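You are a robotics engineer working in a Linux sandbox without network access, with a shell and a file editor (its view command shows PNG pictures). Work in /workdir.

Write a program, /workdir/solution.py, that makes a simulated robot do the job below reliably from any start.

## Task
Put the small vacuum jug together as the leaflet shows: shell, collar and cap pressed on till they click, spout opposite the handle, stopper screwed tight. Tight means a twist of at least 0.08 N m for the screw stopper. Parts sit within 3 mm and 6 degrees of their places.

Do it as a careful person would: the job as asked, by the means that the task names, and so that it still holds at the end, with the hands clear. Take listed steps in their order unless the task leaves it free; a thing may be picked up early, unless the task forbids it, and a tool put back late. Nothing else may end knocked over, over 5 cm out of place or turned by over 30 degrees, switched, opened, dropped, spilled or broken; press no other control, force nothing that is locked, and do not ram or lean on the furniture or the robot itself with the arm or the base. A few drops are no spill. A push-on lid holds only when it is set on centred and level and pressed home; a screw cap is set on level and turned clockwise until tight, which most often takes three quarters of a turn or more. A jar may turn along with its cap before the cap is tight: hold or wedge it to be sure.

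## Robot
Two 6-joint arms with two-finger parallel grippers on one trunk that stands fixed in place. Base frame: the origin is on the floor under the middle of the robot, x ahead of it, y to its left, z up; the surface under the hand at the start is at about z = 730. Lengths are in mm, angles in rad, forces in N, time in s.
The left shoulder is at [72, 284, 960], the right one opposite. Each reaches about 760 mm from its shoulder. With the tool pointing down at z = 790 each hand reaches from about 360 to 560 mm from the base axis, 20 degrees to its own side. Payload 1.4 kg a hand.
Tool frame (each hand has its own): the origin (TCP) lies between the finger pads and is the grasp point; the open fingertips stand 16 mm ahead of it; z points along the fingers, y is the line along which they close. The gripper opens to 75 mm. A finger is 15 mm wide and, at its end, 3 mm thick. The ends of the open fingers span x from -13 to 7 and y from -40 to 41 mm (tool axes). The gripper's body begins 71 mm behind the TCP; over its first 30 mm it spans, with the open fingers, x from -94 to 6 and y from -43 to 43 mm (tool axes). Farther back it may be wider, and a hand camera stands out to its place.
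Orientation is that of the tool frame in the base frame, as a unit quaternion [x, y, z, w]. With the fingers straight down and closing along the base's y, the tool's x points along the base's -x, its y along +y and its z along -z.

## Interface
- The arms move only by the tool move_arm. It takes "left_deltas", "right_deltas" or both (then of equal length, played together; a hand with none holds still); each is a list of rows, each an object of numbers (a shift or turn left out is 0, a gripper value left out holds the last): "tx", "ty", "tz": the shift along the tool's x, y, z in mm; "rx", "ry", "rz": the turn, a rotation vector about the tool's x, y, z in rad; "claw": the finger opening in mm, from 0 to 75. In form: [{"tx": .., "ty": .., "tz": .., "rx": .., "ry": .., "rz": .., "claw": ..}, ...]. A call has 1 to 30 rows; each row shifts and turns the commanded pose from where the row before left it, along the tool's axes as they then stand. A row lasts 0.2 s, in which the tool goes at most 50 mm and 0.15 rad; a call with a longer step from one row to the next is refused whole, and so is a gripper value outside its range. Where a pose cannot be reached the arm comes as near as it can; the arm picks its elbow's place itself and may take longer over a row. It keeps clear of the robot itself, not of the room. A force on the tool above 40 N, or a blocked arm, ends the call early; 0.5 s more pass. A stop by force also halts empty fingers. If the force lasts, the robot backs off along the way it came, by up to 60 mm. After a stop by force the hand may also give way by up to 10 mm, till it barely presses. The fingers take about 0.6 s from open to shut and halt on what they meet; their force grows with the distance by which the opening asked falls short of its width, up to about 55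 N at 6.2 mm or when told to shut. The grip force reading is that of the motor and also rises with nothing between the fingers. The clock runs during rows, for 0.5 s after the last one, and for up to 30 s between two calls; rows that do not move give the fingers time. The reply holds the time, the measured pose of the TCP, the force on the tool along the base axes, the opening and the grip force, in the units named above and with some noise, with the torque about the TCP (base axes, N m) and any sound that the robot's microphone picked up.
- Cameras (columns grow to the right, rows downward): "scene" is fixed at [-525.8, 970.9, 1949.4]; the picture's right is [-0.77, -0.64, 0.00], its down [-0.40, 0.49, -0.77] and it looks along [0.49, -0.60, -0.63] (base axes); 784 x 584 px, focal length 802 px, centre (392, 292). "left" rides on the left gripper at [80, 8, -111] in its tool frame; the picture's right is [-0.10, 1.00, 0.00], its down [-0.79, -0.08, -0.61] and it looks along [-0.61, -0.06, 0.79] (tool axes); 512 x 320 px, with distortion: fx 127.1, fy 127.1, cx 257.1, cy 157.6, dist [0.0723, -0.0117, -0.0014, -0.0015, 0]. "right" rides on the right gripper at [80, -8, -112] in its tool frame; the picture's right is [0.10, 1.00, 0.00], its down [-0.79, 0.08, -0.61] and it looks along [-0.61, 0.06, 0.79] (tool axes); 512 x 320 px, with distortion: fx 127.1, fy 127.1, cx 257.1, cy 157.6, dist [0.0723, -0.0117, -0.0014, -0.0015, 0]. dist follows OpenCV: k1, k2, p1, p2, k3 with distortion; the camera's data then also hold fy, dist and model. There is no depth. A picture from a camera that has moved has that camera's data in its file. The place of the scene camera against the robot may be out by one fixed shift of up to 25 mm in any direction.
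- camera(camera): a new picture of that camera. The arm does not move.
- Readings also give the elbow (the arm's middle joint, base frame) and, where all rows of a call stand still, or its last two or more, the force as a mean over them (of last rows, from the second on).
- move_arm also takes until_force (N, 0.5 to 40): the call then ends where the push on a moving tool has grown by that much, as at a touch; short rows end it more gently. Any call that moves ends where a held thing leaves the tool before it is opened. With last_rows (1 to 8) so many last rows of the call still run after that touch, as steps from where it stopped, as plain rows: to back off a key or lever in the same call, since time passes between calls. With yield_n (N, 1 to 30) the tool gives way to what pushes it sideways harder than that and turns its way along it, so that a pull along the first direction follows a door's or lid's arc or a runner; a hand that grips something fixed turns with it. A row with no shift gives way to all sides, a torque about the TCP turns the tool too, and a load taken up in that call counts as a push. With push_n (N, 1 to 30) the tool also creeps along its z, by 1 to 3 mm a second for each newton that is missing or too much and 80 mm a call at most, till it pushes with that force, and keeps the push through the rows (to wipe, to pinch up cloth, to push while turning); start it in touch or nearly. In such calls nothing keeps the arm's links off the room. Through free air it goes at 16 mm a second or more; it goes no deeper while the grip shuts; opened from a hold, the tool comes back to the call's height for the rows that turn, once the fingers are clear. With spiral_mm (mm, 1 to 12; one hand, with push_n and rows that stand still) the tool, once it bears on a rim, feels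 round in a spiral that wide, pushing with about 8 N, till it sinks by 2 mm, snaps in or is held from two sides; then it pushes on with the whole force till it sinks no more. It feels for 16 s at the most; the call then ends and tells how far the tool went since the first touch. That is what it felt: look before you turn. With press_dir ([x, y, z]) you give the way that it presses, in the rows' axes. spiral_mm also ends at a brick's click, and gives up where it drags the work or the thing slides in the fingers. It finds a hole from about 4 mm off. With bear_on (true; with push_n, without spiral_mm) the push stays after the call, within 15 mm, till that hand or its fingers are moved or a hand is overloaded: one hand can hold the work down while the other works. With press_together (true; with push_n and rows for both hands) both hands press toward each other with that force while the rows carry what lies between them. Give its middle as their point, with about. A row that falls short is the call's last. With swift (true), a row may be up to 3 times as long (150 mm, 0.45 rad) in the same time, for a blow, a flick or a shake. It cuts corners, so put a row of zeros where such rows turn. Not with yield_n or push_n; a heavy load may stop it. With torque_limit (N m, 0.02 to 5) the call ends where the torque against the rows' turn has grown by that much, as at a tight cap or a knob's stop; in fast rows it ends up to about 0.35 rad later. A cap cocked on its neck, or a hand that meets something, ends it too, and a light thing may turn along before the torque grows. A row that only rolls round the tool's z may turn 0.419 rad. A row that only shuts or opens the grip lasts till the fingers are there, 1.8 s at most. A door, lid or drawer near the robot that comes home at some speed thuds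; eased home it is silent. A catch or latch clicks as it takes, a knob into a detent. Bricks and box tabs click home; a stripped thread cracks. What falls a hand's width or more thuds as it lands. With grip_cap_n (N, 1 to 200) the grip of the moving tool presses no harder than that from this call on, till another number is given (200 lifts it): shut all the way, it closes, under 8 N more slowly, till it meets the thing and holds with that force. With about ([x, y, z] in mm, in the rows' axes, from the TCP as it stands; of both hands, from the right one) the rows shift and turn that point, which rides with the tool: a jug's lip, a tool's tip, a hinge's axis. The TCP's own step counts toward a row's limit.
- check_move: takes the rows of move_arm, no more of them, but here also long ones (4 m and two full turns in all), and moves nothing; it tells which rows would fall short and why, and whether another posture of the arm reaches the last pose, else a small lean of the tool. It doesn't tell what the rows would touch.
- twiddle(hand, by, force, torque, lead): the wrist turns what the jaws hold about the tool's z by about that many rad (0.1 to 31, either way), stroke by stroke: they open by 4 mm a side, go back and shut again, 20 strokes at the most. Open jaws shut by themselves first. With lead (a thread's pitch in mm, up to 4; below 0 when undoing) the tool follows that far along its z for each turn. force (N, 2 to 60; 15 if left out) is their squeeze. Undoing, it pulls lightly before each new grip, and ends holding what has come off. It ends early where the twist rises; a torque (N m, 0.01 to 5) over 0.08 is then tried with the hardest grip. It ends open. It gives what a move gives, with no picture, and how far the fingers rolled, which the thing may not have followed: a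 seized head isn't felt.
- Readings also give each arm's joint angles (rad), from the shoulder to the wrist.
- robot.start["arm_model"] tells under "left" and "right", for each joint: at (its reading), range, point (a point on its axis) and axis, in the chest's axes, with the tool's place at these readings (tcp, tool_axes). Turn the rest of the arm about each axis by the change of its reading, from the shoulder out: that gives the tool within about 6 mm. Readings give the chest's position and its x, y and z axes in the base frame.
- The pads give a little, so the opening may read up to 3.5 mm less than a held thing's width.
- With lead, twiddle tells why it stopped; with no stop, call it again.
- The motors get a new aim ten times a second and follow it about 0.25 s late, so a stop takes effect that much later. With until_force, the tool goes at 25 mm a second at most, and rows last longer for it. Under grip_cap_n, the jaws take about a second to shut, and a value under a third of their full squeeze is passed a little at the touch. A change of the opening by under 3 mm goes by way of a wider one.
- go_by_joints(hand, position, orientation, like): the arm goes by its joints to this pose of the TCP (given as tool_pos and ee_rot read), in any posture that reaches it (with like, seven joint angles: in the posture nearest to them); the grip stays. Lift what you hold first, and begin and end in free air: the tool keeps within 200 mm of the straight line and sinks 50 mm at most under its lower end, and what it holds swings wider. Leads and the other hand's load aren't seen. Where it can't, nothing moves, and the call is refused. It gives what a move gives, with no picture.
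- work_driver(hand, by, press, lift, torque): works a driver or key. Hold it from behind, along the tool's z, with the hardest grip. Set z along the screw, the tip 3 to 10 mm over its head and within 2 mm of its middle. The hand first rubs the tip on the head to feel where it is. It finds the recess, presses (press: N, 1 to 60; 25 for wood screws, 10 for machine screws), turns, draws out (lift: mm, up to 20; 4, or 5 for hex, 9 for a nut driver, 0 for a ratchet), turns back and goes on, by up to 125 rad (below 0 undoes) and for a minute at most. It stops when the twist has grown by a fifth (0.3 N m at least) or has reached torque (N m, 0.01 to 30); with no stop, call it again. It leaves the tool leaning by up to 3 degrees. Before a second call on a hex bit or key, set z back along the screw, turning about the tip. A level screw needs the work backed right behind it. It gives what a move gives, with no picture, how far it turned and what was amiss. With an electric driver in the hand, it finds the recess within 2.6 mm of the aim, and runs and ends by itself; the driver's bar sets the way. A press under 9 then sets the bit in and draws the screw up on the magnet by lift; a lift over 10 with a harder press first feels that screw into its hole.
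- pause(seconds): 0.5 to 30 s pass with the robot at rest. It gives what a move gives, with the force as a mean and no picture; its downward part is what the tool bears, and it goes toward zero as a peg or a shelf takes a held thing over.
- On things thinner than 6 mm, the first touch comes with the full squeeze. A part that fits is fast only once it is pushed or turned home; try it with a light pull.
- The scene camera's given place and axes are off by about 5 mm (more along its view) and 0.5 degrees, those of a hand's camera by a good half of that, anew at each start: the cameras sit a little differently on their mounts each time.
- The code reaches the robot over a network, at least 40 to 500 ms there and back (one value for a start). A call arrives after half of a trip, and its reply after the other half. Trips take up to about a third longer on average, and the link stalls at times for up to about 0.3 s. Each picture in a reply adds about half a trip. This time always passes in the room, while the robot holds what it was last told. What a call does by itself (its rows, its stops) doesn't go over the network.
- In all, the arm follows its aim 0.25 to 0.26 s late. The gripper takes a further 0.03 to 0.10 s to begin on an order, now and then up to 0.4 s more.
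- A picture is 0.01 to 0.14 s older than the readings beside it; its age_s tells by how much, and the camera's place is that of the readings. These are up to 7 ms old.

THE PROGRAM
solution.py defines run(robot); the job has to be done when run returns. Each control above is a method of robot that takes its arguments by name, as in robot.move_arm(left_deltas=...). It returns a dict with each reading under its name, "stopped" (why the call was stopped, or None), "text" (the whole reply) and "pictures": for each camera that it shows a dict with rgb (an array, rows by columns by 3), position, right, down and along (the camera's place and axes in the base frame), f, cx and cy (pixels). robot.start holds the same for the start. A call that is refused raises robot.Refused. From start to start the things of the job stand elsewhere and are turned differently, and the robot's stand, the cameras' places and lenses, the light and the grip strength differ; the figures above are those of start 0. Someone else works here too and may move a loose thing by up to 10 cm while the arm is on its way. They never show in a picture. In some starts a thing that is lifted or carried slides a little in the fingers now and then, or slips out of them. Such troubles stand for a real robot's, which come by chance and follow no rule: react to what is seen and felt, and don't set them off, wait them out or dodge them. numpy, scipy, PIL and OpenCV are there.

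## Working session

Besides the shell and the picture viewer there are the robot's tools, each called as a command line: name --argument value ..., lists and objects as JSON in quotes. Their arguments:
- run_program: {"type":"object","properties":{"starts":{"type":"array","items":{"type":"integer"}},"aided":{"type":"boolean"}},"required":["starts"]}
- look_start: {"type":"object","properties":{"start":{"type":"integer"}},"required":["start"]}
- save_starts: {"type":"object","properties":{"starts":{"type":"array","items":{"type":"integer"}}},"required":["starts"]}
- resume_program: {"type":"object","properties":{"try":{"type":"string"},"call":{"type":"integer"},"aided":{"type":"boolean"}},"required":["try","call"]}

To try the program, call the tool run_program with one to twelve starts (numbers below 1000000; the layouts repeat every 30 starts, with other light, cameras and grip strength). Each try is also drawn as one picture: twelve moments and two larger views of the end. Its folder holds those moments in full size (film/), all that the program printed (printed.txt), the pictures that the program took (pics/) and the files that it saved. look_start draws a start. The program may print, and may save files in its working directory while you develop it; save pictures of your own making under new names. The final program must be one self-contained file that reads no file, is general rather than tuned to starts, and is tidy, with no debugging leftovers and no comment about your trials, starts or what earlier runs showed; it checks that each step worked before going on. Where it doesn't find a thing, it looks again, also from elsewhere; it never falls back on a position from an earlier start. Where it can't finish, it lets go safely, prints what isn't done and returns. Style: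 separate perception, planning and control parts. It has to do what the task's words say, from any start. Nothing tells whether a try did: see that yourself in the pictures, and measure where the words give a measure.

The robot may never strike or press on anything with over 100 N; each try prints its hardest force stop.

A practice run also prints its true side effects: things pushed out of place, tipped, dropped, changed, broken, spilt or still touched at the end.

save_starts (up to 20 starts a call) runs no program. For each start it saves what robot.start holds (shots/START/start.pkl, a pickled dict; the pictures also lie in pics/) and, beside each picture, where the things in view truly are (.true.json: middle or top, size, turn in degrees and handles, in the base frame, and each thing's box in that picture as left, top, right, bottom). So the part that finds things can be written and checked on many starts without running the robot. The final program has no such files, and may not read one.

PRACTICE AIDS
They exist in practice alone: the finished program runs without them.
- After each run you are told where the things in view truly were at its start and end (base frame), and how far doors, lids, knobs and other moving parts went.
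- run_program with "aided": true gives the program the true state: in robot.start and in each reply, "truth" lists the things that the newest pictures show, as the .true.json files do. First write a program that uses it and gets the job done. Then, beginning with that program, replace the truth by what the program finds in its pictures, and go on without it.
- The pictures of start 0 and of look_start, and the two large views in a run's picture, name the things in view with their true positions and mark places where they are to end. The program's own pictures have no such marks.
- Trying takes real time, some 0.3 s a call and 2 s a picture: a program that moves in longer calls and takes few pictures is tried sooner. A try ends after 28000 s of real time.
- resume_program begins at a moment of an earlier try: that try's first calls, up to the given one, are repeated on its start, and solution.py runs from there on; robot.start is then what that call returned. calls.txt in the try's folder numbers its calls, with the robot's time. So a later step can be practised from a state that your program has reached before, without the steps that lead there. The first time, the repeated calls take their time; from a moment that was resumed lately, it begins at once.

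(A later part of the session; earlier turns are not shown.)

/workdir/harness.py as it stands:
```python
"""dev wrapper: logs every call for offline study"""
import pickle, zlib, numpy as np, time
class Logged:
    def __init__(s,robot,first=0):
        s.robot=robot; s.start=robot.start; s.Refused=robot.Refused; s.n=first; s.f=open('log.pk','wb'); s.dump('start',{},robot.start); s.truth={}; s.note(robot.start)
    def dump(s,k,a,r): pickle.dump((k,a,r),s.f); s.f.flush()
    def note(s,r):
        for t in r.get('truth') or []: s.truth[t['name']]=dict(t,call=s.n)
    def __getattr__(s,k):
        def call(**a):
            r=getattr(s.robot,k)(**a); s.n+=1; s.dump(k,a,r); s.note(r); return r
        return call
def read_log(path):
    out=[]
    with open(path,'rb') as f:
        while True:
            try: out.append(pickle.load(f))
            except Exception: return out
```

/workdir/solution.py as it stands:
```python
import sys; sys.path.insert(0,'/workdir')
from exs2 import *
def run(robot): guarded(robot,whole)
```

```bash
cd /workdir && cat rep.sh; cat replay.py; sed -n '/\[20[0-9]\]/,/DONE infuser/p' runs/045_start160/out.txt | cut -c1-230 | head -120
```

```text
#!/bin/bash
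# rep.sh RUNNO : compact report
for d in $(ls -d runs/$1_start* | sort -V); do echo "== $d $(grep -c DONE $d/out.txt) $(grep STATE $d/out.txt | tail -1 | cut -d' ' -f1,4-) $(grep END $d/out.txt | grep -oE ' (shel|coll|stop|cap)\([^)]*\)' | sed -E 's/\(-?[0-9]+,-?[0-9]+//; s/\)//' | tr -d '\n') $(grep '#stroke.*True' $d/out.txt | cut -d' ' -f3,4)"; grep -E "TROUBLE|trouble |CRASH|HEARD.*(pop|thud|crack)|#recov|Error" $d/out.txt | cut -c1-${2:-170}; done
"""exact offline replay of a run with the current src: python replay.py RUN [calls to save]; output in rp/RUN"""
import sys,os,shutil
sys.path.insert(0,'/workdir')
from harness import read_log
run=sys.argv[1]; L=read_log(f'/workdir/runs/{run}/log.pk')
class Fake:
    log=True; Refused=RuntimeError; start=L[0][2]; n=0
    def __getattr__(s,k):
        def call(**a):
            s.n+=1
            if s.n>=len(L) or L[s.n][0]!=k or L[s.n][1]!=a: print(run,'diverged at',s.n,'of',len(L)); os._exit(0)
            return L[s.n][2]
        return call
d=f'/workdir/rp/{run}'; shutil.rmtree(d,ignore_errors=True); os.makedirs(d); os.chdir(d)
import dj; dj.SAVE_AT+=list(map(int,sys.argv[2:])); dj.cv2.imwrite=lambda *a:0; dj.overlay=lambda *a:dj.np.zeros((1,1,3))
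g={}; exec(open(f'/workdir/runs/{run}/solution.py').read(),g); g['run'](Fake()); os.remove('log.pk'); print(run,'ok')
[200] put_down/glide/sway r [375.2 -48.4 762.9] F [-1.8 -0.3 -0.9] gap 58.3  
[201] put_down/let_go/relax r [375.2 -48.2 763.1] F [0.4 -0.5 -1.4] gap 58.3  
[202] put_down/let_go/fingers r [375.3 -48.0 763.1] F [-0.2 0.6 -1.2] gap 75.1  
[203] step/put_down/let_go r [376.2 -47.6 810.9] F [-0.5 1.0 -3.4] gap 75.1  
[204]   look right foot 1.00/0.3 coll 0.77/1.0 shel 0.83/0.4  | true [388.0 -63.0] z730-771 t0 err [-8.1 7.2 0.5] yaw -61 err 1.1
[204] MOVE collar left pitch 27 az -89 [375.6 -48.5 730.0] -> [487.4 128.4 875.9]
[205] take/grip/fingers l [486.6 127.5 943.0] F [1.5 -0.2 -1.8] gap 75.1  
[206] go/park/travel r [267.9 -475.1 1097.9] F [0.7 1.8 -3.5] gap 75.1  
[207] grip/go/travel l [371.6 -49.0 810.1] F [0.1 0.4 2.4] gap 75.1  
[208]   look left coll 0.67/1.0  | true [388.0 -63.0] z730-771 t0 err [-7.9 8.3 0.5] yaw -61 err 1.1
[209] step/take/grip l [374.1 -47.9 770.4] F [-0.2 -1.2 2.3] gap 75.1  
[210] grip/settle/sway l [373.7 -46.9 764.7] F [0.5 0.4 -0.8] gap 75.1  
[211]   look left coll 0.72/1.0  | true [388.0 -63.0] z730-771 t0 err [-7.8 8.2 0.5] yaw -61 err 1.0
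[212] grip/settle/sway l [375.6 -47.5 762.9] F [1.4 0.0 0.0] gap 75.1  
[213] take/grip/fingers l [375.5 -47.5 762.9] F [-0.2 0.4 0.1] gap 58.1  
[214] insist/step/take l [374.3 -46.5 787.5] F [0.7 0.2 -4.7] gap 58.1  
[215]   look left coll 0.58/1.0  pinch[-0.2 0.3 33.2] {coll -26 33.2 -0.3 -61} | true [387.0 -62.0] z754-796 t0 err [-8.5 7.9 -0.4] yaw -61 err 0.5
[216] bring/go/travel l [461.2 95.7 970.7] F [-5.2 2.6 -3.0] gap 58.1  
[217] bring/go/travel l  off[-1.7 0.3 35.7] lean[0.6 0.3] F [9.3 -5.4 1.3] gap 58.1  
[218] watch/<genexpr>/travel r  off[-1.1 0.8 36.2] lean[0.4 0.4] F [-5.2 -1.2 1.2] gap 75.1  
[219]   look right foot 0.79/0.2 coll 0.52/0.8 seal 0.95/0.3 shel 0.81/0.6  off[-2.3 -0.7 36.3] lean[0.9 0.8] pinch[1.1 -0.4 33.2] {coll -27 33.2 1.2 -61} | true [495.0 128.0] z911-953 t1 err [-7.4 8.2 0.5] yaw 74 err 0.1
[220]   look left coll 0.64/1.0 seal 0.99/0.1 shel 0.66/0.5  off[-3.0 -0.5 36.3] lean[1.6 0.4] pinch[0.3 -0.1 32.9] {coll -27 32.9 0.3 -61} | true [495.0 128.0] z911-953 t1 err [-7.9 8.3 0.5] yaw 74 err 0.9
[221] thread/tap/sway l  off[-2.0 1.1 30.3] lean[-0.4 0.7] F [0.1 0.4 -1.2] gap 58.1  HEARD ['pop']
[222]   look right foot 0.00/0.2 coll 0.53/0.8 seal 0.98/0.1 shel 0.81/0.6  off[-1.6 1.3 29.6] lean[-1.5 -0.2] pinch[0.6 -0.3 33.5] {coll -26 33.5 0.6 -61} | true [495.0 130.0] z906-949 t2 err [-7.6 8.0 -0.9] yaw 74 err 1.3
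[223]   look left coll 0.60/1.0 shel 0.63/0.5  off[-2.1 1.4 29.9] lean[-2.4 -0.9] pinch[1.3 -0.6 33.3] {coll -24 33.3 1.4 -61} | true [495.0 130.0] z906-949 t2 err [-8.5 7.8 -0.5] yaw 74 err 1.2
[224] thread/tap/sway l  off[-0.6 -0.6 33.8] lean[-1.1 0.5] F [1.0 -0.4 -0.1] gap 58.1  
[225] thread/tap/dip l  off[-2.7 0.2 17.3] lean[0.7 -0.4] F [-3.5 0.5 -0.6] gap 58.1  
[226] thread/tap/sway l  off[-0.1 -0.6 18.1] lean[-0.3 0.3] F [3.4 -1.3 1.5] gap 58.1  HEARD ['snap']
[227] thread/tap/dip l  off[-1.3 0.5 8.6] lean[0.8 -0.2] F [-2.7 1.4 0.4] gap 58.1  
[228] sink/glide/sway l  off[-0.2 0.2 0.4] lean[0.0 0.2] F [2.6 -2.4 1.2] gap 58.1  
[229]   look right foot 0.81/0.1 coll 0.56/0.6 shel 0.84/0.5  off[-0.1 0.2 -0.2] lean[0.1 0.1] pinch[1.3 -0.5 33.9] {coll -25 33.9 1.4 -61} | true [498.0 129.0] z876-919 t2 err [-8.7 8.0 -0.8] yaw 74 err 1.9
[230]   look left foot 0.85/0.1 coll 0.53/0.9 shel 0.66/0.5  off[-0.3 0.1 -0.1] lean[-0.6 -0.3] pinch[1.7 -0.7 33.3] {coll -24 33.3 1.8 -61} | true [498.0 129.0] z876-919 t2 err [-9.0 7.8 -0.6] yaw 74 err 0.8
[231] step/let_go/relax l  off[-0.1 0.2 0.2] lean[-0.6 -0.3] F [1.8 -1.5 1.1] gap 58.1  
[232] step/let_go/fingers l  off[-0.0 0.1 0.2] lean[-0.6 -0.3] F [1.9 -1.5 0.9] gap 75.1  
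[233] insist/step/let_go l  off[-0.1 0.2 0.2] lean[-0.6 -0.3] F [-7.4 3.7 -3.6] gap 75.1  
[234]   look left coll 0.67/0.9 shel 0.78/0.4  off[-0.3 -0.0 0.1] lean[-0.7 -0.1] | true [497.0 128.0] z877-918 t0 err [-8.0 8.6 -1.5] yaw 73 err 0.6
[235]   look right foot 0.85/0.1 coll 0.64/0.8 shel 0.81/0.5  off[-0.3 -0.1 -0.4] lean[-0.5 -0.7] | true [497.0 128.0] z877-918 t0 err [-8.0 8.7 -1.9] yaw 73 err 0.9
[235] DONE collar
[236] inspect/park/travel r  off[-0.2 -0.0 0.0] lean[-0.0 0.0] F [2.0 -1.0 2.6] gap 75.1  
[237] inspect/park/travel r  off[-0.2 -0.0 0.0] lean[-0.0 0.0] F [3.2 -0.8 3.3] gap 75.1  
[238] inspect/<genexpr>/travel l  off[-0.2 -0.0 0.0] lean[-0.0 0.0] F [7.6 -4.3 1.9] gap 75.1  
[239]   look left coll 0.63/1.0 shel 0.70/0.2  off[-0.6 -0.3 0.1] lean[-0.0 -0.3] | true [497.0 128.0] z877-918 t0 err [-8.1 8.5 -1.5] yaw 73 err 1.0
[240] press_again/grip/fingers l  off[-0.6 -0.3 0.1] lean[-0.0 -0.3] F [6.2 -2.6 3.1] gap 75.1  
[241] grip/go/travel l  off[-0.6 -0.3 0.1] lean[-0.0 -0.3] F [6.9 -3.3 2.6] gap 75.1  
[242]   look left coll 0.60/1.0 shel 0.75/0.4  off[-0.4 -0.4 0.5] lean[-0.3 -0.3] | true [497.0 128.0] z877-918 t0 err [-7.8 8.3 -1.0] yaw 73 err -0.6
[243] mend/press_again/grip l  off[-0.4 -0.4 0.5] lean[-0.3 -0.3] F [4.2 -0.3 2.0] gap 75.1  
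[244] grip/settle/sway l  off[-0.4 -0.4 0.5] lean[-0.3 -0.3] F [-1.9 0.4 -0.8] gap 75.1  
[245]   look left foot 0.00/0.1 coll 0.64/1.0 shel 0.66/0.4  off[-0.4 -0.3 0.8] lean[0.0 -0.2] | true [497.0 128.0] z877-918 t0 err [-7.8 8.3 -0.8] yaw 73 err -0.5
[246] grip/settle/sway l  off[-0.4 -0.3 0.8] lean[0.0 -0.2] F [-3.3 1.6 -2.4] gap 75.1  
[247] grip/settle/sway l  off[-0.4 -0.3 0.8] lean[0.0 -0.2] F [0.4 -0.4 -0.6] gap 75.1  
[248] press_again/grip/fingers l  off[-0.4 -0.3 0.8] lean[0.0 -0.2] F [0.1 -0.3 0.5] gap 58.3  
[249]   look right   off[-0.3 -0.3 0.8] lean[0.0 -0.2] pinch[0.2 0.2 33.5] {coll -27 33.5 -0.3 59} | true [498.0 128.0] z877-919 t0 err [-8.6 8.3 -0.8] yaw 73 err -0.5
[250]   look left coll 0.52/1.0 shel 0.65/0.4  off[-0.1 -0.1 1.0] lean[0.5 -0.1] pinch[0.1 0.0 33.7] {coll -27 33.7 -0.1 59} | true [498.0 128.0] z877-919 t0 err [-6.1 7.4 -0.6] yaw 73 err -16.5
[251] aim_spout/glide/sway l  off[0.1 -0.8 1.2] lean[0.3 0.6] F [7.3 -1.3 1.8] gap 58.3  
[252]   look right   off[0.1 -0.8 1.2] lean[0.3 0.6] pinch[0.1 0.0 33.7] {coll -27 33.7 -0.1 59} | true [495.0 129.0] z877-918 t0 err [-5.4 7.1 -0.4] yaw 91 err -16.7
[253]   look left coll 0.51/1.0 shel 0.70/0.5  off[-0.3 0.0 1.1] lean[-0.0 0.8] pinch[-0.3 -0.7 33.9] {coll -26 33.9 0.7 59} | true [495.0 129.0] z877-918 t0 err [-5.9 8.0 -0.6] yaw 91 err -16.8
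[254] press_again/press/sway l  off[-1.7 -0.1 -0.9] lean[0.2 0.8] F [-3.5 1.6 2.1] gap 58.3  HEARD ['snap']
[255] press_again/let_go/relax l  off[-1.3 -0.4 -0.1] lean[0.1 0.9] F [-1.6 -0.6 0.2] gap 58.3  
[256] press_again/let_go/fingers l  off[-1.2 -0.5 0.1] lean[0.1 0.9] F [-0.7 0.4 -0.9] gap 75.1  
[257] mend/press_again/let_go l  off[-1.3 -0.4 -0.1] lean[0.1 0.9] F [-1.7 -0.2 -3.1] gap 75.1  
[258]   look left coll 0.60/0.9 shel 0.72/0.4 cap 0.00/1.0  off[-0.4 0.0 -0.4] lean[-0.1 -0.5] | true [494.0 129.0] z876-917 t0 err [-3.9 6.9 -0.9] yaw 91 err -21.5
[259] mend/press_shoulder/fingers l  off[-0.2 0.0 0.0] lean[-0.0 0.0] F [-0.1 0.0 -2.4] gap 75.1  
[260] press_shoulder/go/travel l  off[-0.2 0.0 0.0] lean[-0.0 0.0] F [8.5 -3.4 2.3] gap 75.1  
[261]   look left coll 0.65/1.0 shel 0.71/0.4  off[-0.5 0.2 0.0] lean[-0.1 0.1] | true [494.0 129.0] z876-917 t0 err [-4.1 7.4 -0.5] yaw 91 err -21.6
[262] press_shoulder/settle/sway l  off[-0.5 0.2 0.0] lean[-0.1 0.1] F [-0.3 0.1 -0.4] gap 75.1  
[263] press_shoulder/settle/sway l  off[-0.5 0.2 0.0] lean[-0.1 0.1] F [2.3 -1.8 0.7] gap 75.1  
[264] press_shoulder/glide/sway l  off[-0.5 0.2 0.0] lean[-0.1 0.1] F [1.6 -0.8 2.7] gap 75.1  
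[265] press_shoulder/press/sway l  off[-0.5 0.2 0.0] lean[-0.1 0.1] F [1.5 -0.6 4.6] gap 75.1  
[266] press_shoulder/press/sway l  off[-0.5 0.2 0.0] lean[-0.1 0.1] F [1.2 -1.1 8.0] gap 75.1  
[267] press_shoulder/press/sway l  off[-0.5 0.2 0.0] lean[-0.1 0.1] F [-2.1 1.4 10.5] gap 75.1  
[268] mend/press_shoulder/relax l  off[-0.5 0.2 0.0] lean[-0.1 0.1] F [-2.0 1.1 -0.1] gap 75.1  
[269] press_shoulder/glide/sway l  off[-0.5 0.2 0.0] lean[-0.1 0.1] F [-0.6 1.2 -0.1] gap 75.1  
[270]   look scene foot 0.93/0.2 coll 0.69/0.6 shel 0.86/0.5  | true [451.0 -307.0] z730-810 t0 err [-7.3 6.3 0.0]
[270] STATE pre_infuser t=1063 cpu=92 rss=373
[270] MOVE infuser right pitch 49 az 0 [443.8 -300.7 730.0] -> [486.9 128.7 851.0]
[271] take/grip/fingers r [265.3 -474.6 1095.9] F [1.3 -0.5 1.4] gap 57.8  
[272] grip/go/travel r [440.4 -302.6 853.6] F [0.3 -0.7 2.1] gap 57.8  
[273]   look right coll 1.00/0.2 shel 0.88/0.3 infu 0.71/1.0  | true [451.0 -307.0] z730-810 t0 err [-8.4 6.8 0.0]
[274] step/take/grip r [441.0 -300.3 821.8] F [1.1 -0.1 3.2] gap 57.8  
[275] grip/settle/sway r [440.6 -299.2 817.0] F [-0.8 0.4 -0.3] gap 57.8  
[276]   look right coll 1.00/0.3 shel 0.84/0.4 infu 0.76/1.0  | true [451.0 -307.0] z730-810 t0 err [-8.6 6.7 0.0]
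[277] grip/settle/sway r [440.5 -300.3 810.5] F [0.0 0.1 0.0] gap 57.8  
[278] take/grip/fingers r [440.6 -300.3 810.5] F [1.3 -0.6 -0.3] gap 30.8  
[279] insist/step/take r [440.7 -300.2 837.9] F [-0.6 0.0 -4.2] gap 30.8  
[280]   look right coll 1.00/0.3 shel 0.90/0.4 infu 0.83/1.0  pinch[-4.4 0.2 81.5] {infu -48 81.5 -4.4 152} | true [451.0 -307.0] z757-837 t0 err [-5.0 6.9 -0.1]
[281] go/park/travel l [263.7 491.4 1095.3] F [2.9 0.5 3.2] gap 75.1  
[282] bring/go/travel r [518.6 9.2 1033.7] F [-6.4 -3.0 -4.6] gap 30.8  
[283] bring/go/travel r  off[-1.7 2.9 82.3] lean[-0.1 -0.4] F [-7.2 -7.9 -4.9] gap 30.8  
[284] watch/<genexpr>/travel l  off[-1.6 3.2 82.7] lean[-0.1 -0.4] F [-4.5 -1.4 0.8] gap 75.1  
[285]   look left foot 0.95/0.2 coll 0.77/1.0 shel 0.71/0.6 infu 0.82/0.4  off[-1.0 4.2 83.0] lean[0.2 -0.2] pinch[-5.6 0.1 81.0] {infu -49 81.0 -5.6 151} | true [494.0 125.0] z933-1014 t0 err [-8.5 7.3 0.4]
[286]   look right coll 0.64/0.8 infu 0.84/1.0  off[-1.0 5.0 83.9] lean[0.4 0.0] pinch[-5.9 -0.0 81.5] {infu -49 81.5 -5.9 151} | true [494.0 125.0] z933-1014 t0 err [-8.3 8.3 1.2]
[287] bring/settle/sway r  off[-3.8 0.9 69.7] lean[0.6 0.5] F [3.2 2.3 1.1] gap 30.8  
[288] bring/settle/sway r  off[0.1 2.1 77.9] lean[-0.2 -0.2] F [2.0 1.6 1.0] gap 30.8  
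[289] bring/settle/sway r  off[-0.2 0.2 76.2] lean[-0.1 -0.0] F [-1.2 -0.3 -1.3] gap 30.8  
[290] tap/glide/sway r  off[-0.2 -0.6 59.3] lean[-0.2 -0.2] F [5.5 5.5 2.4] gap 30.8  
[291] thread/tap/sway r  off[0.0 -0.5 59.9] lean[-0.3 -0.2] F [2.1 3.6 1.7] gap 30.8  
[292]   look left foot 0.95/0.2 coll 0.82/0.8 shel 0.73/0.6 infu 0.69/0.5  off[-0.0 -0.3 60.3] lean[-0.6 -0.4] pinch[-5.4 -0.1 81.2] {infu -49 81.2 -5.4 151} | true [494.0 120.0] z909-990 t1 err [-8.0 7.6 1.7]
[293]   look right coll 0.74/0.8 shel 0.63/0.1 infu 0.75/0.8  off[-0.2 0.3 60.8] lean[-0.3 -0.4] pinch[-6.2 0.1 81.0] {infu -49 81.0 -6.2 151} | true [494.0 120.0] z909-990 t1 err [-7.9 8.2 2.1]
[294] thread/tap/sway r  off[0.4 0.3 60.9] lean[-0.5 -0.5] F [0.0 0.2 -0.1] gap 30.8  
[295] thread/tap/dip r  off[-0.3 -0.4 49.5] lean[0.3 0.3] F [-4.2 -4.6 -1.6] gap 30.8  
[296] sink/glide/sway r  off[-0.4 -0.4 29.1] lean[0.3 0.2] F [1.8 1.9 0.3] gap 30.8  
[297] sink/glide/sway r  off[-0.9 0.0 11.5] lean[0.2 -0.0] F [2.4 2.8 0.6] gap 30.8  
[298] sink/glide/sway r  off[-0.5 0.7 2.1] lean[-0.1 -0.3] F [0.0 0.0 -0.6] gap 30.8  
[299] sink/glide/sway r  off[-0.6 0.6 0.5] lean[-0.1 -0.3] F [0.6 0.9 0.2] gap 30.8  
[300]   look left foot 0.95/0.2 coll 0.78/0.8 shel 0.73/0.5 infu 0.54/0.3  off[-0.6 0.5 -0.4] lean[-0.1 -0.2] pinch[-6.3 0.1 81.6] {infu -49 81.6 -6.3 151} | true [494.0 120.0] z850-931 t1 err [-8.1 8.5 0.9]
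[301]   look right coll 0.81/0.8 shel 0.68/0.3 infu 0.93/0.3  off[0.0 0.1 0.1] lean[-0.1 0.0] pinch[-6.3 0.2 81.6] {infu -49 81.6 -6.3 151} | true [494.0 120.0] z850-931 t1 err [-7.5 8.1 0.3]
[302] step/let_go/relax r  off[-0.3 -0.0 -0.5] lean[-0.1 -0.1] F [1.7 0.8 -1.0] gap 30.8  
[303] step/let_go/fingers r  off[-0.3 0.0 -0.4] lean[-0.1 -0.1] F [1.2 0.5 -1.3] gap 57.8  
[304] insist/step/let_go r  off[-0.3 -0.0 -0.5] lean[-0.1 -0.1] F [-0.5 0.5 -3.7] gap 57.8  
[305]   look right coll 0.75/0.8 shel 0.79/0.2 infu 0.81/0.4  off[-0.6 -0.3 0.1] lean[-0.8 -0.7] | true [494.0 120.0] z850-930 t0 err [-8.9 7.2 1.3]
[306]   look left foot 0.94/0.2 coll 0.78/0.8 shel 0.74/0.5 infu 0.78/0.4  off[0.2 -0.0 -0.6] lean[-0.4 -0.0] | true [494.0 120.0] z850-930 t0 err [-7.7 8.0 0.6]
[306] DONE infuser
```

```bash
cd /workdir && cat > t49.py <<'E'
import re,glob,numpy as np
tot=0
for f in sorted(glob.glob('runs/04[0-5]_start*/out.txt')):
    hold=[];holds=[]
    for l in open(f):
        if 'MOVE' in l or 'grip/fingers' in l:
            if hold: holds.append(hold)
            hold=[]
        m=re.search(r'^\[(\d+)\].*look (\w+).*\{(\w+) (-?\d+) (-?[\d.]+) (-?[\d.]+) (-?\d+|-)\}',l)
        if m and m[7]!='-': hold.append((int(m[1]),m[2],m[3],int(m[4]),float(m[5]),float(m[6]),int(m[7])))
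    if hold: holds.append(hold)
    for h in holds:
        tot+=1
        a=np.array([x[3:] for x in h],float); a[:,3]=(a[:,3]-a[0,3]+180)%360-180
        if np.ptp(a[:,3])>2.5 or np.ptp(a[:,1])>3.5 or np.ptp(a[:,2])>4.5 or np.ptp(a[:,0])>6:
            print(f[5:17],h[0][2],' '.join('%d:%d/%.0f/%.0f/%d'%(x[0],x[3],x[4],x[5],y) for x,y in zip(h,a[:,3]))[:260])
print(tot)
E
python t49.py
```

```text
045_start151 coll 188:-19/31/-0/0 193:-19/32/-0/-3 194:-19/32/1/-3 196:-19/32/1/-4 197:-19/32/1/-4 205:-19/31/0/-4 206:-19/31/1/-4 214:-19/32/1/-4 215:-19/31/1/-4
045_start151 cap 466:-19/11/2/0 469:-20/9/4/0 470:-19/9/4/0 473:-19/8/3/0 474:-19/8/4/0 480:-20/9/4/-1 481:-20/9/4/-1 491:-20/8/4/0 492:-20/9/4/0 497:-21/8/4/0 498:-20/9/4/0 504:-20/8/4/0 505:-20/9/4/0 512:-21/9/4/0 513:-21/9/4/0 517:-21/9/4/0 518:-21/9/4/0 524:-21/9/3/0 525:-
045_start151 cap 748:-19/10/-1/0 752:-18/16/-0/-1 753:-18/17/0/-1 755:-17/17/1/-1 756:-18/17/0/-1 763:-18/16/0/-1 764:-18/17/0/-1 772:-17/17/0/-1 773:-18/17/0/-1 779:-17/17/0/-1 780:-17/17/0/-1 787:-17/17/-0/-2 788:-17/17/-0/-2 798:-17/18/0/-2 799:-17/18/-0/-2 807:-17/17/-0/-2
045_start154 buff 29:-48/17/-3/0 34:-50/13/-1/0 35:-50/18/-5/-1 39:-50/17/-5/0 40:-50/18/-6/-1 48:-49/18/-5/-1 49:-49/19/-6/-1
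045_start154 seal 154:-27/13/-0/0 157:-27/13/0/3 158:-26/13/1/3 161:-27/13/1/3 162:-27/13/1/3 168:-26/13/1/3 169:-26/13/1/3
045_start154 coll 186:-34/32/0/0 192:-34/32/-1/-2 193:-34/33/1/-3 196:-34/33/1/-2 197:-34/33/1/-2 204:-34/34/1/-3 205:-33/34/1/-3 207:-33/34/1/-3 208:-33/34/1/-3
045_start154 stop 268:-26/22/-0/0 272:-25/22/1/5 273:-25/23/1/5 276:-25/23/1/4 277:-25/23/1/4
045_start155 buff 30:-26/16/-2/0 35:-26/15/-1/-4 36:-27/15/-3/-4 41:-26/15/-3/-4 42:-25/16/-3/-4 49:-25/16/-4/-4 50:-24/16/-4/-4
045_start155 stop 341:-33/22/-3/0 346:-33/27/-2/0 347:-33/27/-2/0 349:-33/28/-1/1 350:-33/27/-1/1
045_start157 shel 125:-27/149/0/0 129:-27/152/2/-4 130:-27/152/1/-4 135:-27/152/1/-4 136:-27/152/1/-4 144:-27/152/0/-3 145:-27/152/1/-4
045_start157 coll 206:-20/32/0/0 209:-20/37/1/4 210:-20/36/0/4 212:-20/37/0/5 213:-20/37/0/5 220:-20/37/-0/4 221:-21/37/0/4
045_start158 shel 117:-40/148/-1/0 121:-37/151/-1/-3 122:-37/152/-0/-3 126:-37/152/-0/-3 127:-37/152/0/-3 128:-37/152/-0/-3 130:-37/152/-1/-3
045_start159 line 63:-20/135/-2/0 68:-19/134/-1/-3 69:-19/134/-1/-3 72:-20/135/-1/-3 73:-19/135/-2/-4 82:-19/135/-2/-3 83:-19/135/-2/-3 89:-19/134/-2/-3 90:-19/134/-2/-3
045_start159 cap 477:-33/14/1/0 481:-33/16/3/-3 482:-33/14/2/-3 484:-33/12/3/-4 485:-32/13/3/-4
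112
```

```bash
cd /workdir && grep -n "" runs/045_start150/out.txt | sed -n '/\[22[0-9]\]/,$p' | cut -d: -f2- | cut -c1-200 | head -60; ls runs/045_start150 | grep -E "^o_2[2-9]" | head -30
```

```text
[220] take/grip/fingers r [251.5 -193.4 847.6] F [0.2 -0.7 -2.8] gap 57.8  
[221] grip/go/travel r [246.4 -196.4 850.3] F [4.2 0.3 1.1] gap 57.8  
[222]   look right foot 0.94/0.3 coll 0.63/0.5 infu 0.52/1.0 shel 0.51/0.2  | true [238.0 -196.0] z730-810 t0 err [10.2 0.3 0.0]
[223] step/take/grip r [248.0 -194.5 819.5] F [-0.1 0.3 2.5] gap 57.8  
[224] grip/settle/sway r [248.8 -193.9 815.7] F [0.7 0.8 -0.5] gap 57.8  
[225]   look right foot 1.00/0.2 coll 0.60/0.5 infu 0.32/1.0 shel 0.65/0.2  | true [238.0 -196.0] z730-810 t0 err [10.1 0.0 0.1]
[225] trouble the infuser is not where it should be  infu(238,-196 z730-810 y-100 t0)
[225] STATE t225 t=766 cpu=78 rss=369
[226] recover/free_hands/relax l [423.6 62.6 884.0] F [3.5 -0.8 -0.1] gap 74.5  
[227] recover/free_hands/fingers l [423.8 62.6 884.0] F [3.5 -0.5 -0.1] gap 74.5  
[228] recover/free_hands/relax r [248.8 -193.7 815.3] F [0.8 1.2 0.3] gap 57.8  
[229] recover/free_hands/fingers r [248.8 -193.8 815.3] F [1.1 0.9 -0.3] gap 73.7  
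[230] recover/free_hands/fingers r [248.8 -193.8 815.3] F [1.9 1.1 -0.4] gap 73.7  
[231]   look scene foot 1.00/0.2 coll 0.88/1.0 infu 0.62/0.6 shel 0.83/0.3  | true [238.0 -196.0] z730-810 t0 err [9.5 -0.3 0.2]
[232]   look left foot 0.93/0.2 coll 0.80/1.0 shel 0.83/0.5  | true [238.0 -196.0] z730-810 t0 err [9.5 -0.3 0.2]
[233]   look right foot 0.96/0.2 coll 0.56/0.3 infu 0.30/1.0 shel 0.00/0.2  | true [238.0 -196.0] z730-810 t0 err [9.5 -0.3 0.3]
[237] outlooks/park/travel l [283.5 482.8 1098.3] F [1.8 1.3 3.4] gap 74.5  
[238] outlooks/park/travel r [283.4 -488.5 1100.2] F [0.2 0.3 -2.5] gap 73.7  
[240] outlooks/<genexpr>/travel l [340.8 405.2 966.2] F [-0.9 0.1 1.7] gap 74.5  
[242] outlooks/<genexpr>/travel l [416.6 204.3 968.4] F [-5.4 1.4 -2.6] gap 74.5  
[243]   look scene foot 0.97/0.2 coll 0.86/1.0 shel 0.79/0.5 infu 0.84/1.0  | true [238.0 -196.0] z730-810 t0 err [9.5 -1.2 0.0]
[243]   look right foot 0.96/0.2 coll 0.62/0.3 shel 0.00/0.2 infu 0.30/1.0  | true [238.0 -196.0] z730-810 t0 err [9.5 -0.8 0.1]
[243]   look scene foot 1.00/0.2 coll 0.87/1.0 shel 0.81/0.3 infu 0.68/0.6  | true [238.0 -196.0] z730-810 t0 err [9.4 -0.9 0.2]
[243]   look left foot 0.89/0.2 coll 0.81/1.0 shel 0.83/0.5  | true [238.0 -196.0] z730-810 t0 err [9.4 -0.9 0.2]
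[243]   look left foot 0.98/0.2 coll 0.68/0.3 shel 0.84/0.5 infu 0.86/1.0  | true [238.0 -196.0] z730-810 t0 err [9.4 -0.9 0.1]
[243] #found foo:9 buf:10 lin:9 she:9 sea:8 col:9 inf:9 sto:9 cap:10
[243] #recovered foo:9 buf:10 lin:9 she:9 sea:8 col:9 inf:9 sto:9 cap:10
[244]   look scene coll 0.74/1.0 shel 0.67/0.2 infu 0.83/1.0  | true [238.0 -196.0] z730-810 t0 err [9.3 -0.9 0.1]
[244] STATE pre_infuser t=845 cpu=93 rss=393
[244] MOVE infuser right pitch 20 az 0 [247.3 -197.0 730.1] -> [398.3 -37.5 851.2]
[245] take/grip/fingers r [282.4 -488.1 1101.9] F [1.2 0.5 -1.3] gap 57.8  
[246] grip/go/travel r [244.8 -198.4 849.6] F [2.2 0.6 0.8] gap 57.8  
[247]   look right foot 0.97/0.3 coll 0.60/0.5 shel 0.74/0.2 infu 0.49/1.0  | true [238.0 -196.0] z730-810 t0 err [9.8 -0.7 0.2]
[248] step/take/grip r [247.0 -195.8 818.0] F [1.1 -1.3 2.4] gap 57.8  
[249] grip/settle/sway r [246.4 -196.8 814.1] F [-0.1 1.4 -1.3] gap 57.8  
[250]   look right foot 1.00/0.2 coll 0.63/0.5 shel 0.70/0.2 infu 0.30/1.0  | true [238.0 -196.0] z730-810 t0 err [9.5 -0.6 0.2]
[250] trouble the infuser is not where it should be  infu(238,-196 z730-810 y-100 t0)
[250] STATE t250 t=863 cpu=95 rss=393
[251] recover/free_hands/relax l [417.8 203.2 969.6] F [1.1 -0.9 0.5] gap 74.5  
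[252] recover/free_hands/fingers l [417.8 203.1 969.6] F [1.7 0.2 0.2] gap 74.5  
[253] recover/free_hands/relax r [246.3 -197.0 813.9] F [0.3 1.4 -0.7] gap 57.8  
[254] recover/free_hands/fingers r [246.4 -196.9 813.9] F [0.4 0.6 0.5] gap 73.7  
[255] recover/free_hands/fingers r [246.4 -196.9 814.0] F [0.6 -0.2 -0.2] gap 73.7  
[256]   look scene coll 0.75/1.0 shel 0.70/0.2 infu 0.71/0.6  | true [238.0 -196.0] z730-810 t0 err [9.3 -0.8 0.2]
[257]   look left foot 1.00/0.2 coll 0.67/0.3 shel 0.89/0.5 infu 0.61/0.8  | true [238.0 -196.0] z730-810 t0 err [9.3 -0.8 0.2]
[258]   look right foot 0.93/0.2 coll 0.62/0.4 shel 0.55/0.2 infu 0.29/1.0  | true [238.0 -196.0] z730-810 t0 err [9.3 -0.8 0.3]
[262] outlooks/park/travel l [284.5 482.7 1097.7] F [2.5 1.5 4.2] gap 74.5  
[263] outlooks/park/travel r [282.6 -488.7 1101.3] F [0.5 1.4 -2.8] gap 73.7  
[265] outlooks/<genexpr>/travel l [341.5 404.1 964.9] F [-0.1 0.8 2.0] gap 74.5  
[267] outlooks/<genexpr>/travel l [416.7 204.8 966.7] F [-6.9 2.9 -2.9] gap 74.5  
[268]   look scene foot 0.97/0.2 coll 0.86/1.0 shel 0.79/0.5 infu 0.82/1.0  | true [238.0 -196.0] z730-810 t0 err [9.4 -1.0 0.0]
[268]   look right foot 0.93/0.2 coll 0.67/0.4 shel 0.00/0.2 infu 0.29/1.0  | true [238.0 -196.0] z730-810 t0 err [9.3 -0.8 0.1]
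[268]   look left foot 0.99/0.2 coll 0.64/0.3 shel 0.87/0.5 infu 0.63/0.8  | true [238.0 -196.0] z730-810 t0 err [9.4 -0.8 0.0]
[268]   look scene coll 0.76/1.0 shel 0.68/0.2 infu 0.69/0.6  | true [238.0 -196.0] z730-810 t0 err [9.4 -1.0 0.1]
[268]   look left foot 0.99/0.2 coll 0.64/0.3 shel 0.85/0.4 infu 0.87/1.0  | true [238.0 -196.0] z730-810 t0 err [9.4 -1.0 0.1]
[268] #found foo:9 buf:10 lin:9 she:9 sea:8 col:9 inf:9 sto:9 cap:10
[268] #recovered foo:9 buf:10 lin:9 she:9 sea:8 col:9 inf:9 sto:9 cap:10
[269]   look scene coll 0.76/1.0 shel 0.70/0.2 infu 0.83/1.0  | true [238.0 -196.0] z730-810 t0 err [9.3 -1.0 0.1]
[269] STATE pre_infuser t=932 cpu=108 rss=393
[269] MOVE infuser right pitch 20 az 0 [247.3 -197.0 730.1] -> [398.3 -37.4 851.3]
o_222_right.jpg
o_225_right.jpg
o_231_scene.jpg
o_232_left.jpg
o_233_right.jpg
o_243_left.jpg
o_243_right.jpg
o_243_scene.jpg
o_244_scene.jpg
o_247_right.jpg
o_250_right.jpg
o_256_scene.jpg
o_257_left.jpg
o_258_right.jpg
o_268_left.jpg
o_268_right.jpg
o_268_scene.jpg
o_269_scene.jpg
o_272_right.jpg
o_275_right.jpg
o_281_scene.jpg
o_282_left.jpg
o_283_right.jpg
```

```bash
cd /workdir && python - <<'E'
import cv2
a=cv2.imread('runs/045_start150/o_225_right.jpg'); print(a.shape)
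cv2.imwrite('v/a.png',a[300:900,450:1100])
E
grep -h "look" runs/04[45]_*/out.txt | python -c "
import sys,re,collections,numpy as np
d=collections.defaultdict(list)
for l in sys.stdin:
    cam=l.split('look ')[1].split()[0]
    for n,s,sh in re.findall(r'(\w{3,4}) (\d\.\d\d)/(\d\.\d)',l):
        if float(sh)>=.5 and cam!='scene': d[n].append(float(s))
for n,v in d.items():
    v=np.array(v); print(n,len(v),'zero',(v==0).sum(),np.histogram(v[v>0],[0,.15,.2,.25,.3,.35,.4,.5,1.01])[0])
"
```

```text
(960, 1536, 3)Traceback (most recent call last):
  File "<string>", line 5, in <module>
    cam=l.split('look ')[1].split()[0]
        ~~~~~~~~~~~~~~~~^^^
IndexError: list index out of range
```

View /workdir/v/a.png

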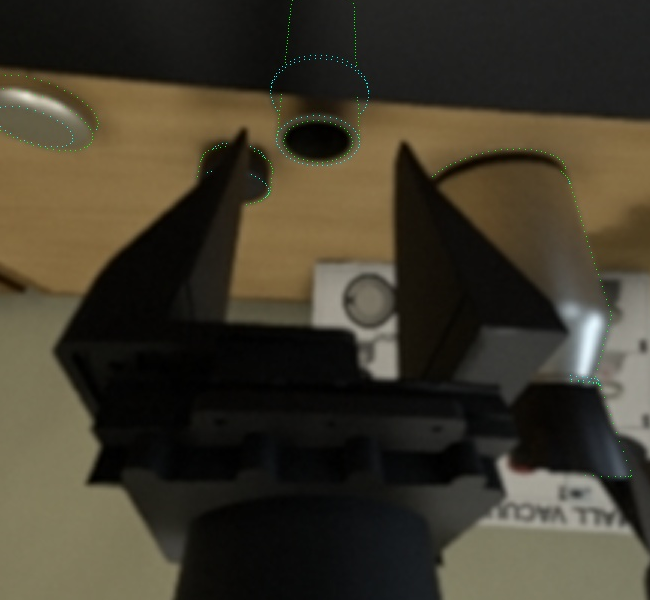

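```bash
cd /workdir && cat > t50.py <<'E'
import sys,re,collections,glob,numpy as np
d=collections.defaultdict(list)
for f in glob.glob('runs/04[0-5]_*/out.txt')+glob.glob('runs/03[5-9]_*/out.txt'):
    name=''
    for l in open(f):
        m=re.search(r'(MOVE|STATE pre_) ?(\w+)',l)
        if m: name=m[2][:4]
        m=re.search(r' look (\w+) (.*)\| true .* t(\d+) err \[(.*?)\]',l)
        if not m: continue
        e=np.array(m[4].split(),float)
        for n,s,sh in re.findall(r'(\w{3,4}) (\d\.\d\d)/(\d\.\d)',m[2]):
            if n==name and m[1]!='scene':
                bad=np.linalg.norm(e[:2])>28 or abs(e[2])>10 or int(m[3])>30
                d[n,bad].append(float(s))
                if bad and float(s)>0.1: print(f[5:17],l[:170].strip())
for (n,b),v in sorted(d.items()):
    v=np.array(v); print(n,b,len(v),'zero',(v==0).sum(),np.histogram(v[v>0],[0,.15,.2,.25,.3,.35,.4,.5,1.01])[0])
E
python t50.py | tail -50
```

```text
045_start151 [1268]   look right coll 0.74/0.3 stop 0.69/0.3 foot 0.82/0.1 shel 0.81/0.3 cap 0.71/0.9  off[1.0 0.2 15.7] lean[-0.9 0.7] pinch[0.6 -2.0 10.8] {cap -24 10.8 1.8 130} | t
045_start151 [1269]   look left coll 0.80/0.3 shel 0.67/0.5 cap 0.69/1.0  off[0.9 0.3 15.7] lean[-0.9 0.9] pinch[0.7 -2.0 10.8] {cap -24 10.8 1.9 130} | true [326.0 45.0] z938-955 t17
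045_start151 [1276]   look right coll 0.73/0.3 stop 0.68/0.3 foot 0.86/0.1 shel 0.80/0.3 cap 0.78/0.9  off[-2.1 2.4 16.1] lean[-0.6 0.0] pinch[0.9 -2.1 10.8] {cap -24 10.8 2.1 130} |
045_start151 [1277]   look left coll 0.78/0.3 shel 0.69/0.5 cap 0.66/1.0  off[-2.5 2.4 16.3] lean[-0.6 0.3] pinch[1.0 -2.3 10.6] {cap -24 10.6 2.2 130} | true [323.0 47.0] z938-954 t1
045_start151 [1289]   look left coll 0.82/0.3 stop 0.46/0.2 shel 0.65/0.5 cap 0.72/1.0  off[-0.2 -0.9 23.1] lean[-0.6 0.5] pinch[1.1 -2.4 10.4] {cap -24 10.4 2.5 130} | true [325.0 44
045_start151 [1290]   look right coll 0.70/0.3 stop 0.73/0.4 foot 0.00/0.1 shel 0.81/0.3 cap 0.68/0.8  off[0.1 -1.1 23.0] lean[-0.7 0.5] pinch[1.0 -2.3 10.5] {cap -24 10.5 2.2 130} |
045_start151 [1294]   look left shel 0.00/0.2 cap 0.76/1.0  pinch[1.2 -2.7 10.1] {cap -25 10.1 2.8 130} | true [394.0 -83.0] z758-774 t179 err [-11.8 2.1 0.2]
045_start151 [1345]   look left shel 0.00/0.2 cap 0.67/0.9  pinch[0.3 -0.6 12.5] {cap -20 12.5 0.5 123} | true [399.0 -81.0] z758-773 t180 err [-10.3 2.4 -0.3]
045_start151 [1348]   look right coll 0.76/0.3 stop 0.80/0.6 foot 0.83/0.1 shel 0.77/0.2 cap 0.57/0.9  off[1.7 1.2 24.0] lean[-0.8 -0.1] pinch[1.0 -0.7 12.1] {cap -19 12.1 1.1 123} |
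045_start151 [1349]   look left coll 0.79/0.3 stop 0.45/0.2 foot 0.00/0.1 shel 0.68/0.5 cap 0.70/0.9  off[1.2 0.6 23.8] lean[-0.5 0.1] pinch[0.5 -0.6 12.2] {cap -19 12.2 0.6 123} | tr
045_start151 [1352]   look right coll 0.70/0.3 stop 0.74/0.3 foot 0.86/0.1 shel 0.78/0.2 cap 0.61/0.8  off[2.6 0.5 16.7] lean[-0.5 0.4] pinch[0.1 -0.4 12.2] {cap -20 12.2 0.2 124} | t
045_start151 [1353]   look left coll 0.81/0.3 stop 0.16/0.1 foot 0.00/0.1 shel 0.66/0.5 cap 0.73/0.9  off[2.7 0.6 16.5] lean[-0.3 0.7] pinch[0.1 -0.4 12.3] {cap -20 12.3 0.2 124} | tr
045_start151 [1359]   look right coll 0.71/0.3 stop 0.79/0.3 foot 0.00/0.1 shel 0.75/0.2 cap 0.56/0.8  off[1.3 0.1 18.2] lean[-1.4 1.2] pinch[0.0 -0.4 12.2] {cap -19 12.2 0.2 124} | t
045_start151 [1360]   look left coll 0.80/0.3 stop 0.21/0.1 foot 0.00/0.1 shel 0.67/0.5 cap 0.76/0.9  off[1.3 0.3 18.1] lean[-1.3 1.3] pinch[0.1 -0.4 12.3] {cap -19 12.3 0.2 124} | tr
045_start151 [1367]   look right coll 0.77/0.3 stop 0.66/0.3 foot 0.85/0.1 shel 0.79/0.2 cap 0.59/0.9  off[0.2 -0.3 15.5] lean[-0.5 0.2] pinch[-0.3 -0.3 12.3] {cap -19 12.3 -0.2 124}
045_start151 [1368]   look left coll 0.79/0.3 foot 0.00/0.1 shel 0.63/0.5 cap 0.74/0.9  off[0.2 0.4 15.0] lean[-0.4 0.4] pinch[-0.1 -0.4 12.6] {cap -19 12.6 0.0 124} | true [326.0 46.
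045_start151 [1374]   look right coll 0.76/0.3 stop 0.81/0.3 foot 0.83/0.1 shel 0.82/0.2 cap 0.62/0.8  off[0.2 0.1 17.4] lean[-1.1 1.0] pinch[0.2 -0.4 12.5] {cap -19 12.5 0.3 124} | t
045_start151 [1375]   look left coll 0.78/0.3 foot 0.00/0.1 shel 0.66/0.5 cap 0.75/0.9  off[0.0 0.1 17.4] lean[-1.1 0.9] pinch[0.2 -0.4 12.5] {cap -19 12.5 0.3 124} | true [325.0 45.0
045_start151 [1381]   look right coll 0.82/0.3 stop 0.75/0.4 foot 0.83/0.1 shel 0.83/0.3 cap 0.53/0.9  off[1.3 -2.2 19.4] lean[-1.3 0.8] pinch[-0.2 -0.3 12.5] {cap -19 12.5 -0.1 125}
045_start151 [1382]   look left coll 0.80/0.3 stop 0.00/0.2 foot 0.00/0.1 shel 0.65/0.5 cap 0.73/0.9  off[1.3 -1.6 18.9] lean[-1.2 0.8] pinch[-0.0 -0.4 12.7] {cap -19 12.7 0.1 125} |
045_start151 [1389]   look right coll 0.82/0.3 stop 0.76/0.4 foot 0.85/0.1 shel 0.82/0.3 cap 0.52/0.8  off[0.4 -1.1 18.8] lean[-0.9 0.9] pinch[-0.3 -0.3 12.0] {cap -19 12.0 -0.2 125}
045_start151 [1390]   look left coll 0.81/0.3 stop 0.37/0.1 foot 0.79/0.1 shel 0.63/0.5 cap 0.74/0.9  off[0.6 -0.5 18.8] lean[-0.9 1.0] pinch[0.1 -0.4 12.4] {cap -19 12.4 0.2 125} | t
045_start151 [1400]   look right coll 0.77/0.3 stop 0.00/0.2 foot 0.00/0.1 shel 0.79/0.3 cap 0.60/0.9  off[-2.5 0.1 14.6] lean[-0.3 0.0] pinch[0.2 -0.4 12.5] {cap -20 12.5 0.3 124} |
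045_start151 [1401]   look left coll 0.77/0.3 foot 0.79/0.1 shel 0.60/0.5 cap 0.69/0.9  off[-3.0 -0.5 14.9] lean[-0.2 0.2] pinch[-0.0 -0.4 12.5] {cap -20 12.5 0.1 124} | true [322.0 4
045_start151 [1410]   look right coll 0.82/0.3 stop 0.63/0.2 foot 0.88/0.1 shel 0.80/0.3 cap 0.62/0.8  off[1.2 -0.5 15.0] lean[-0.9 0.5] pinch[-0.1 -0.3 12.5] {cap -20 12.5 -0.1 124}
045_start151 [1411]   look left coll 0.78/0.3 foot 0.00/0.1 shel 0.69/0.5 cap 0.76/0.9  off[1.0 -0.4 14.8] lean[-0.9 0.6] pinch[-0.1 -0.4 12.6] {cap -20 12.6 0.0 124} | true [327.0 45
045_start151 [1420]   look right coll 0.81/0.3 stop 0.77/0.3 foot 0.86/0.1 shel 0.81/0.3 cap 0.58/0.9  off[-1.7 2.2 17.0] lean[-0.9 0.9] pinch[-0.3 -0.3 12.4] {cap -19 12.4 -0.2 124}
045_start151 [1421]   look left coll 0.78/0.3 foot 0.00/0.1 shel 0.67/0.5 cap 0.71/0.9  off[-1.9 2.2 16.9] lean[-0.8 0.9] pinch[-0.1 -0.3 12.5] {cap -19 12.5 -0.0 124} | true [324.0 4
045_start151 [1430]   look right coll 0.78/0.3 stop 0.66/0.3 foot 0.00/0.1 shel 0.86/0.3 cap 0.59/0.9  off[-0.9 -2.2 16.4] lean[-0.7 0.3] pinch[-0.6 -0.2 12.2] {cap -20 12.2 -0.5 124}
045_start151 [1431]   look left coll 0.79/0.3 foot 0.00/0.1 shel 0.64/0.5 cap 0.75/0.9  off[-0.9 -1.8 16.6] lean[-0.7 0.4] pinch[-0.3 -0.4 12.6] {cap -20 12.6 -0.2 124} | true [325.0
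045_start151 [1435]   look right coll 0.80/0.3 stop 0.69/0.3 foot 0.00/0.1 shel 0.85/0.3 cap 0.59/0.8  off[1.4 0.0 16.0] lean[-0.6 0.4] pinch[-0.5 -0.3 12.4] {cap -20 12.4 -0.4 124} |
045_start151 [1436]   look left coll 0.83/0.3 foot 0.00/0.1 shel 0.66/0.5 cap 0.74/0.9  off[1.5 0.6 15.9] lean[-0.5 0.5] pinch[-0.3 -0.3 12.6] {cap -20 12.6 -0.2 124} | true [327.0 46
045_start151 [1442]   look right coll 0.84/0.3 stop 0.79/0.3 foot 0.00/0.1 shel 0.85/0.3 cap 0.59/0.8  off[-1.3 1.4 17.4] lean[-1.1 0.7] pinch[0.1 -0.4 12.6] {cap -20 12.6 0.2 125} |
045_start151 [1443]   look left coll 0.81/0.3 foot 0.00/0.1 shel 0.65/0.5 cap 0.74/0.9  off[-1.6 1.4 17.2] lean[-0.9 0.8] pinch[-0.1 -0.5 12.6] {cap -20 12.6 0.1 125} | true [324.0 46
buff False 427 zero 3 [  0   0   1   1   0   5  24 393]
cap False 315 zero 0 [  0   0   0   0   0   0   0 315]
cap True 231 zero 0 [  0   0   0   0   0   0   5 226]
coll False 441 zero 0 [  0   0   0   0   2   2  24 413]
coll True 3 zero 3 [0 0 0 0 0 0 0 0]
foot False 126 zero 2 [  0   0   1   1   0   0   3 119]
foot True 2 zero 2 [0 0 0 0 0 0 0 0]
infu False 435 zero 9 [  0   0   0   7  13   1  19 386]
infu True 3 zero 3 [0 0 0 0 0 0 0 0]
line False 469 zero 0 [  0   0   0   0   0   0   5 464]
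seal False 401 zero 0 [  0   0   0   0   0   0   2 399]
seal True 1 zero 1 [0 0 0 0 0 0 0 0]
shel False 391 zero 1 [  0   0   0   0   0   0   3 387]
shel True 9 zero 9 [0 0 0 0 0 0 0 0]
stop False 719 zero 9 [  0   0   0   4   3   9  20 674]
stop True 1 zero 1 [0 0 0 0 0 0 0 0]
```

```bash
cd /workdir && cat > t51.py <<'E'
import re,glob,collections
d=collections.defaultdict(collections.Counter)
for f in sorted(glob.glob('runs/04[0-5]_*/out.txt')+glob.glob('runs/03[5-9]_*/out.txt')):
    name='';k=0;prev=''
    for l in open(f):
        m=re.search(r'(MOVE|STATE pre_) ?(\w+)',l)
        if m: name=m[2][:4]
        if ' look ' in l: continue
        w=l.split()[1] if len(l.split())>1 else ''
        k=k+1 if 'press/sway' in w else 0
        if 'snap' in l: d[name][w+(str(k) if k else '')]+=1
        if "'pop'" in l: print(f[5:17],name,l[:130].strip())
for n,c in d.items(): print(n,dict(c))
E
python t51.py
```

```text
044_start146 stop [354] step/screw/stroke l  off[0.0 -0.2 4.3] lean[-0.0 0.1] F [5.5 -1.6 5.9] gap 52.6  HEARD ['pop']
044_start149 stop [352] stroke/settle/sway l  off[-0.3 0.3 6.1] lean[0.1 0.4] F [-0.1 -0.1 9.4] gap 74.4  HEARD ['pop']
044_start149 stop [353] stroke/settle/sway l  off[-0.3 0.3 6.1] lean[0.1 0.4] F [-2.7 2.3 8.7] gap 74.4  HEARD ['pop']
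044_start149 stop [373] stroke/settle/sway l  off[-1.3 0.4 3.3] lean[-1.2 1.7] F [0.8 -1.2 9.0] gap 74.6  HEARD ['pop']
044_start149 stop [432] stroke/settle/sway l  off[-1.5 1.1 7.3] lean[-1.3 -0.0] F [1.0 -1.9 7.8] gap 74.4  HEARD ['pop']
044_start149 stop [451] insist/step/screw l  off[-0.1 1.3 5.9] lean[-1.2 0.2] F [3.8 -2.3 6.2] gap 74.4  HEARD ['pop']
044_start149 stop [888] step/screw/stroke l  off[-0.5 -0.6 0.3] lean[-0.0 0.3] F [0.3 -0.8 11.2] gap 53.0  HEARD ['pop']
044_start149 stop [896] step/screw/stroke l  off[-0.5 -0.6 0.3] lean[-0.0 0.3] F [-0.2 -1.6 8.3] gap 53.0  HEARD ['pop']
044_start149 stop [926] grip/settle/sway r  off[0.3 -0.2 0.0] lean[0.0 -0.3] F [-1.1 -1.0 4.8] gap 74.8  HEARD ['pop']
044_start149 stop [1077] press_again/press/sway l  off[0.2 0.0 -0.0] lean[-0.0 -0.7] off[-2.2 4.1 -4.8] lean[0.3 -0.7] F [-0.7 0.4 10.1] gap 58.3  H
044_start149 stop [1124] press_again/press/sway r  off[0.2 -0.0 0.0] lean[0.2 0.5] off[-4.8 0.7 -4.7] lean[0.6 0.4] F [-2.1 -2.1 13.1] gap 57.6  HEA
044_start149 stop [1167] press_again/press/sway l  off[0.1 0.0 0.0] lean[0.4 -1.6] off[-2.7 6.0 -1.9] lean[0.7 -1.6] F [-1.4 1.0 7.2] gap 58.3  HEAR
045_start155 coll [245] step/press/sway l  off[-0.6 -1.1 -2.4] lean[0.8 -1.6] F [-0.5 0.0 9.5] gap 58.4  HEARD ['snap', 'pop']
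045_start155 cap [568] step/press/sway l  off[-1.0 -1.1 -1.8] lean[0.3 0.1] F [0.8 -0.5 12.8] gap 58.4  HEARD ['snap', 'pop']
045_start160 coll [221] thread/tap/sway l  off[-2.0 1.1 30.3] lean[-0.4 0.7] F [0.1 0.4 -1.2] gap 58.1  HEARD ['pop']
shel {'press/sway2': 6, 'step/press/sway2': 30}
coll {'sink/glide/sway': 12, 'press/sway1': 2, 'press/sway2': 3, 'step/press/sway1': 10, 'step/press/sway2': 6, 'step/press/sway3': 1, 'press_shoulder/glide/sway': 1, 'thread/tap/sway': 1, 'press_again/press/sway1': 1}
cap {'press/sway3': 5, 'step/press/sway3': 13, 'step/press/sway4': 11, 'press_again/grip/fingers': 1}
 {'press/sway1': 1, '#pressed': 1}
stop {'press_shoulder/glide/sway': 3, 'screw/stroke/fingers': 3, 'insist/recover/free_hands': 1, 'step/screw/stroke': 2, 'press_again/grip/line': 1, 'press_shoulder/press/sway1': 1}
```

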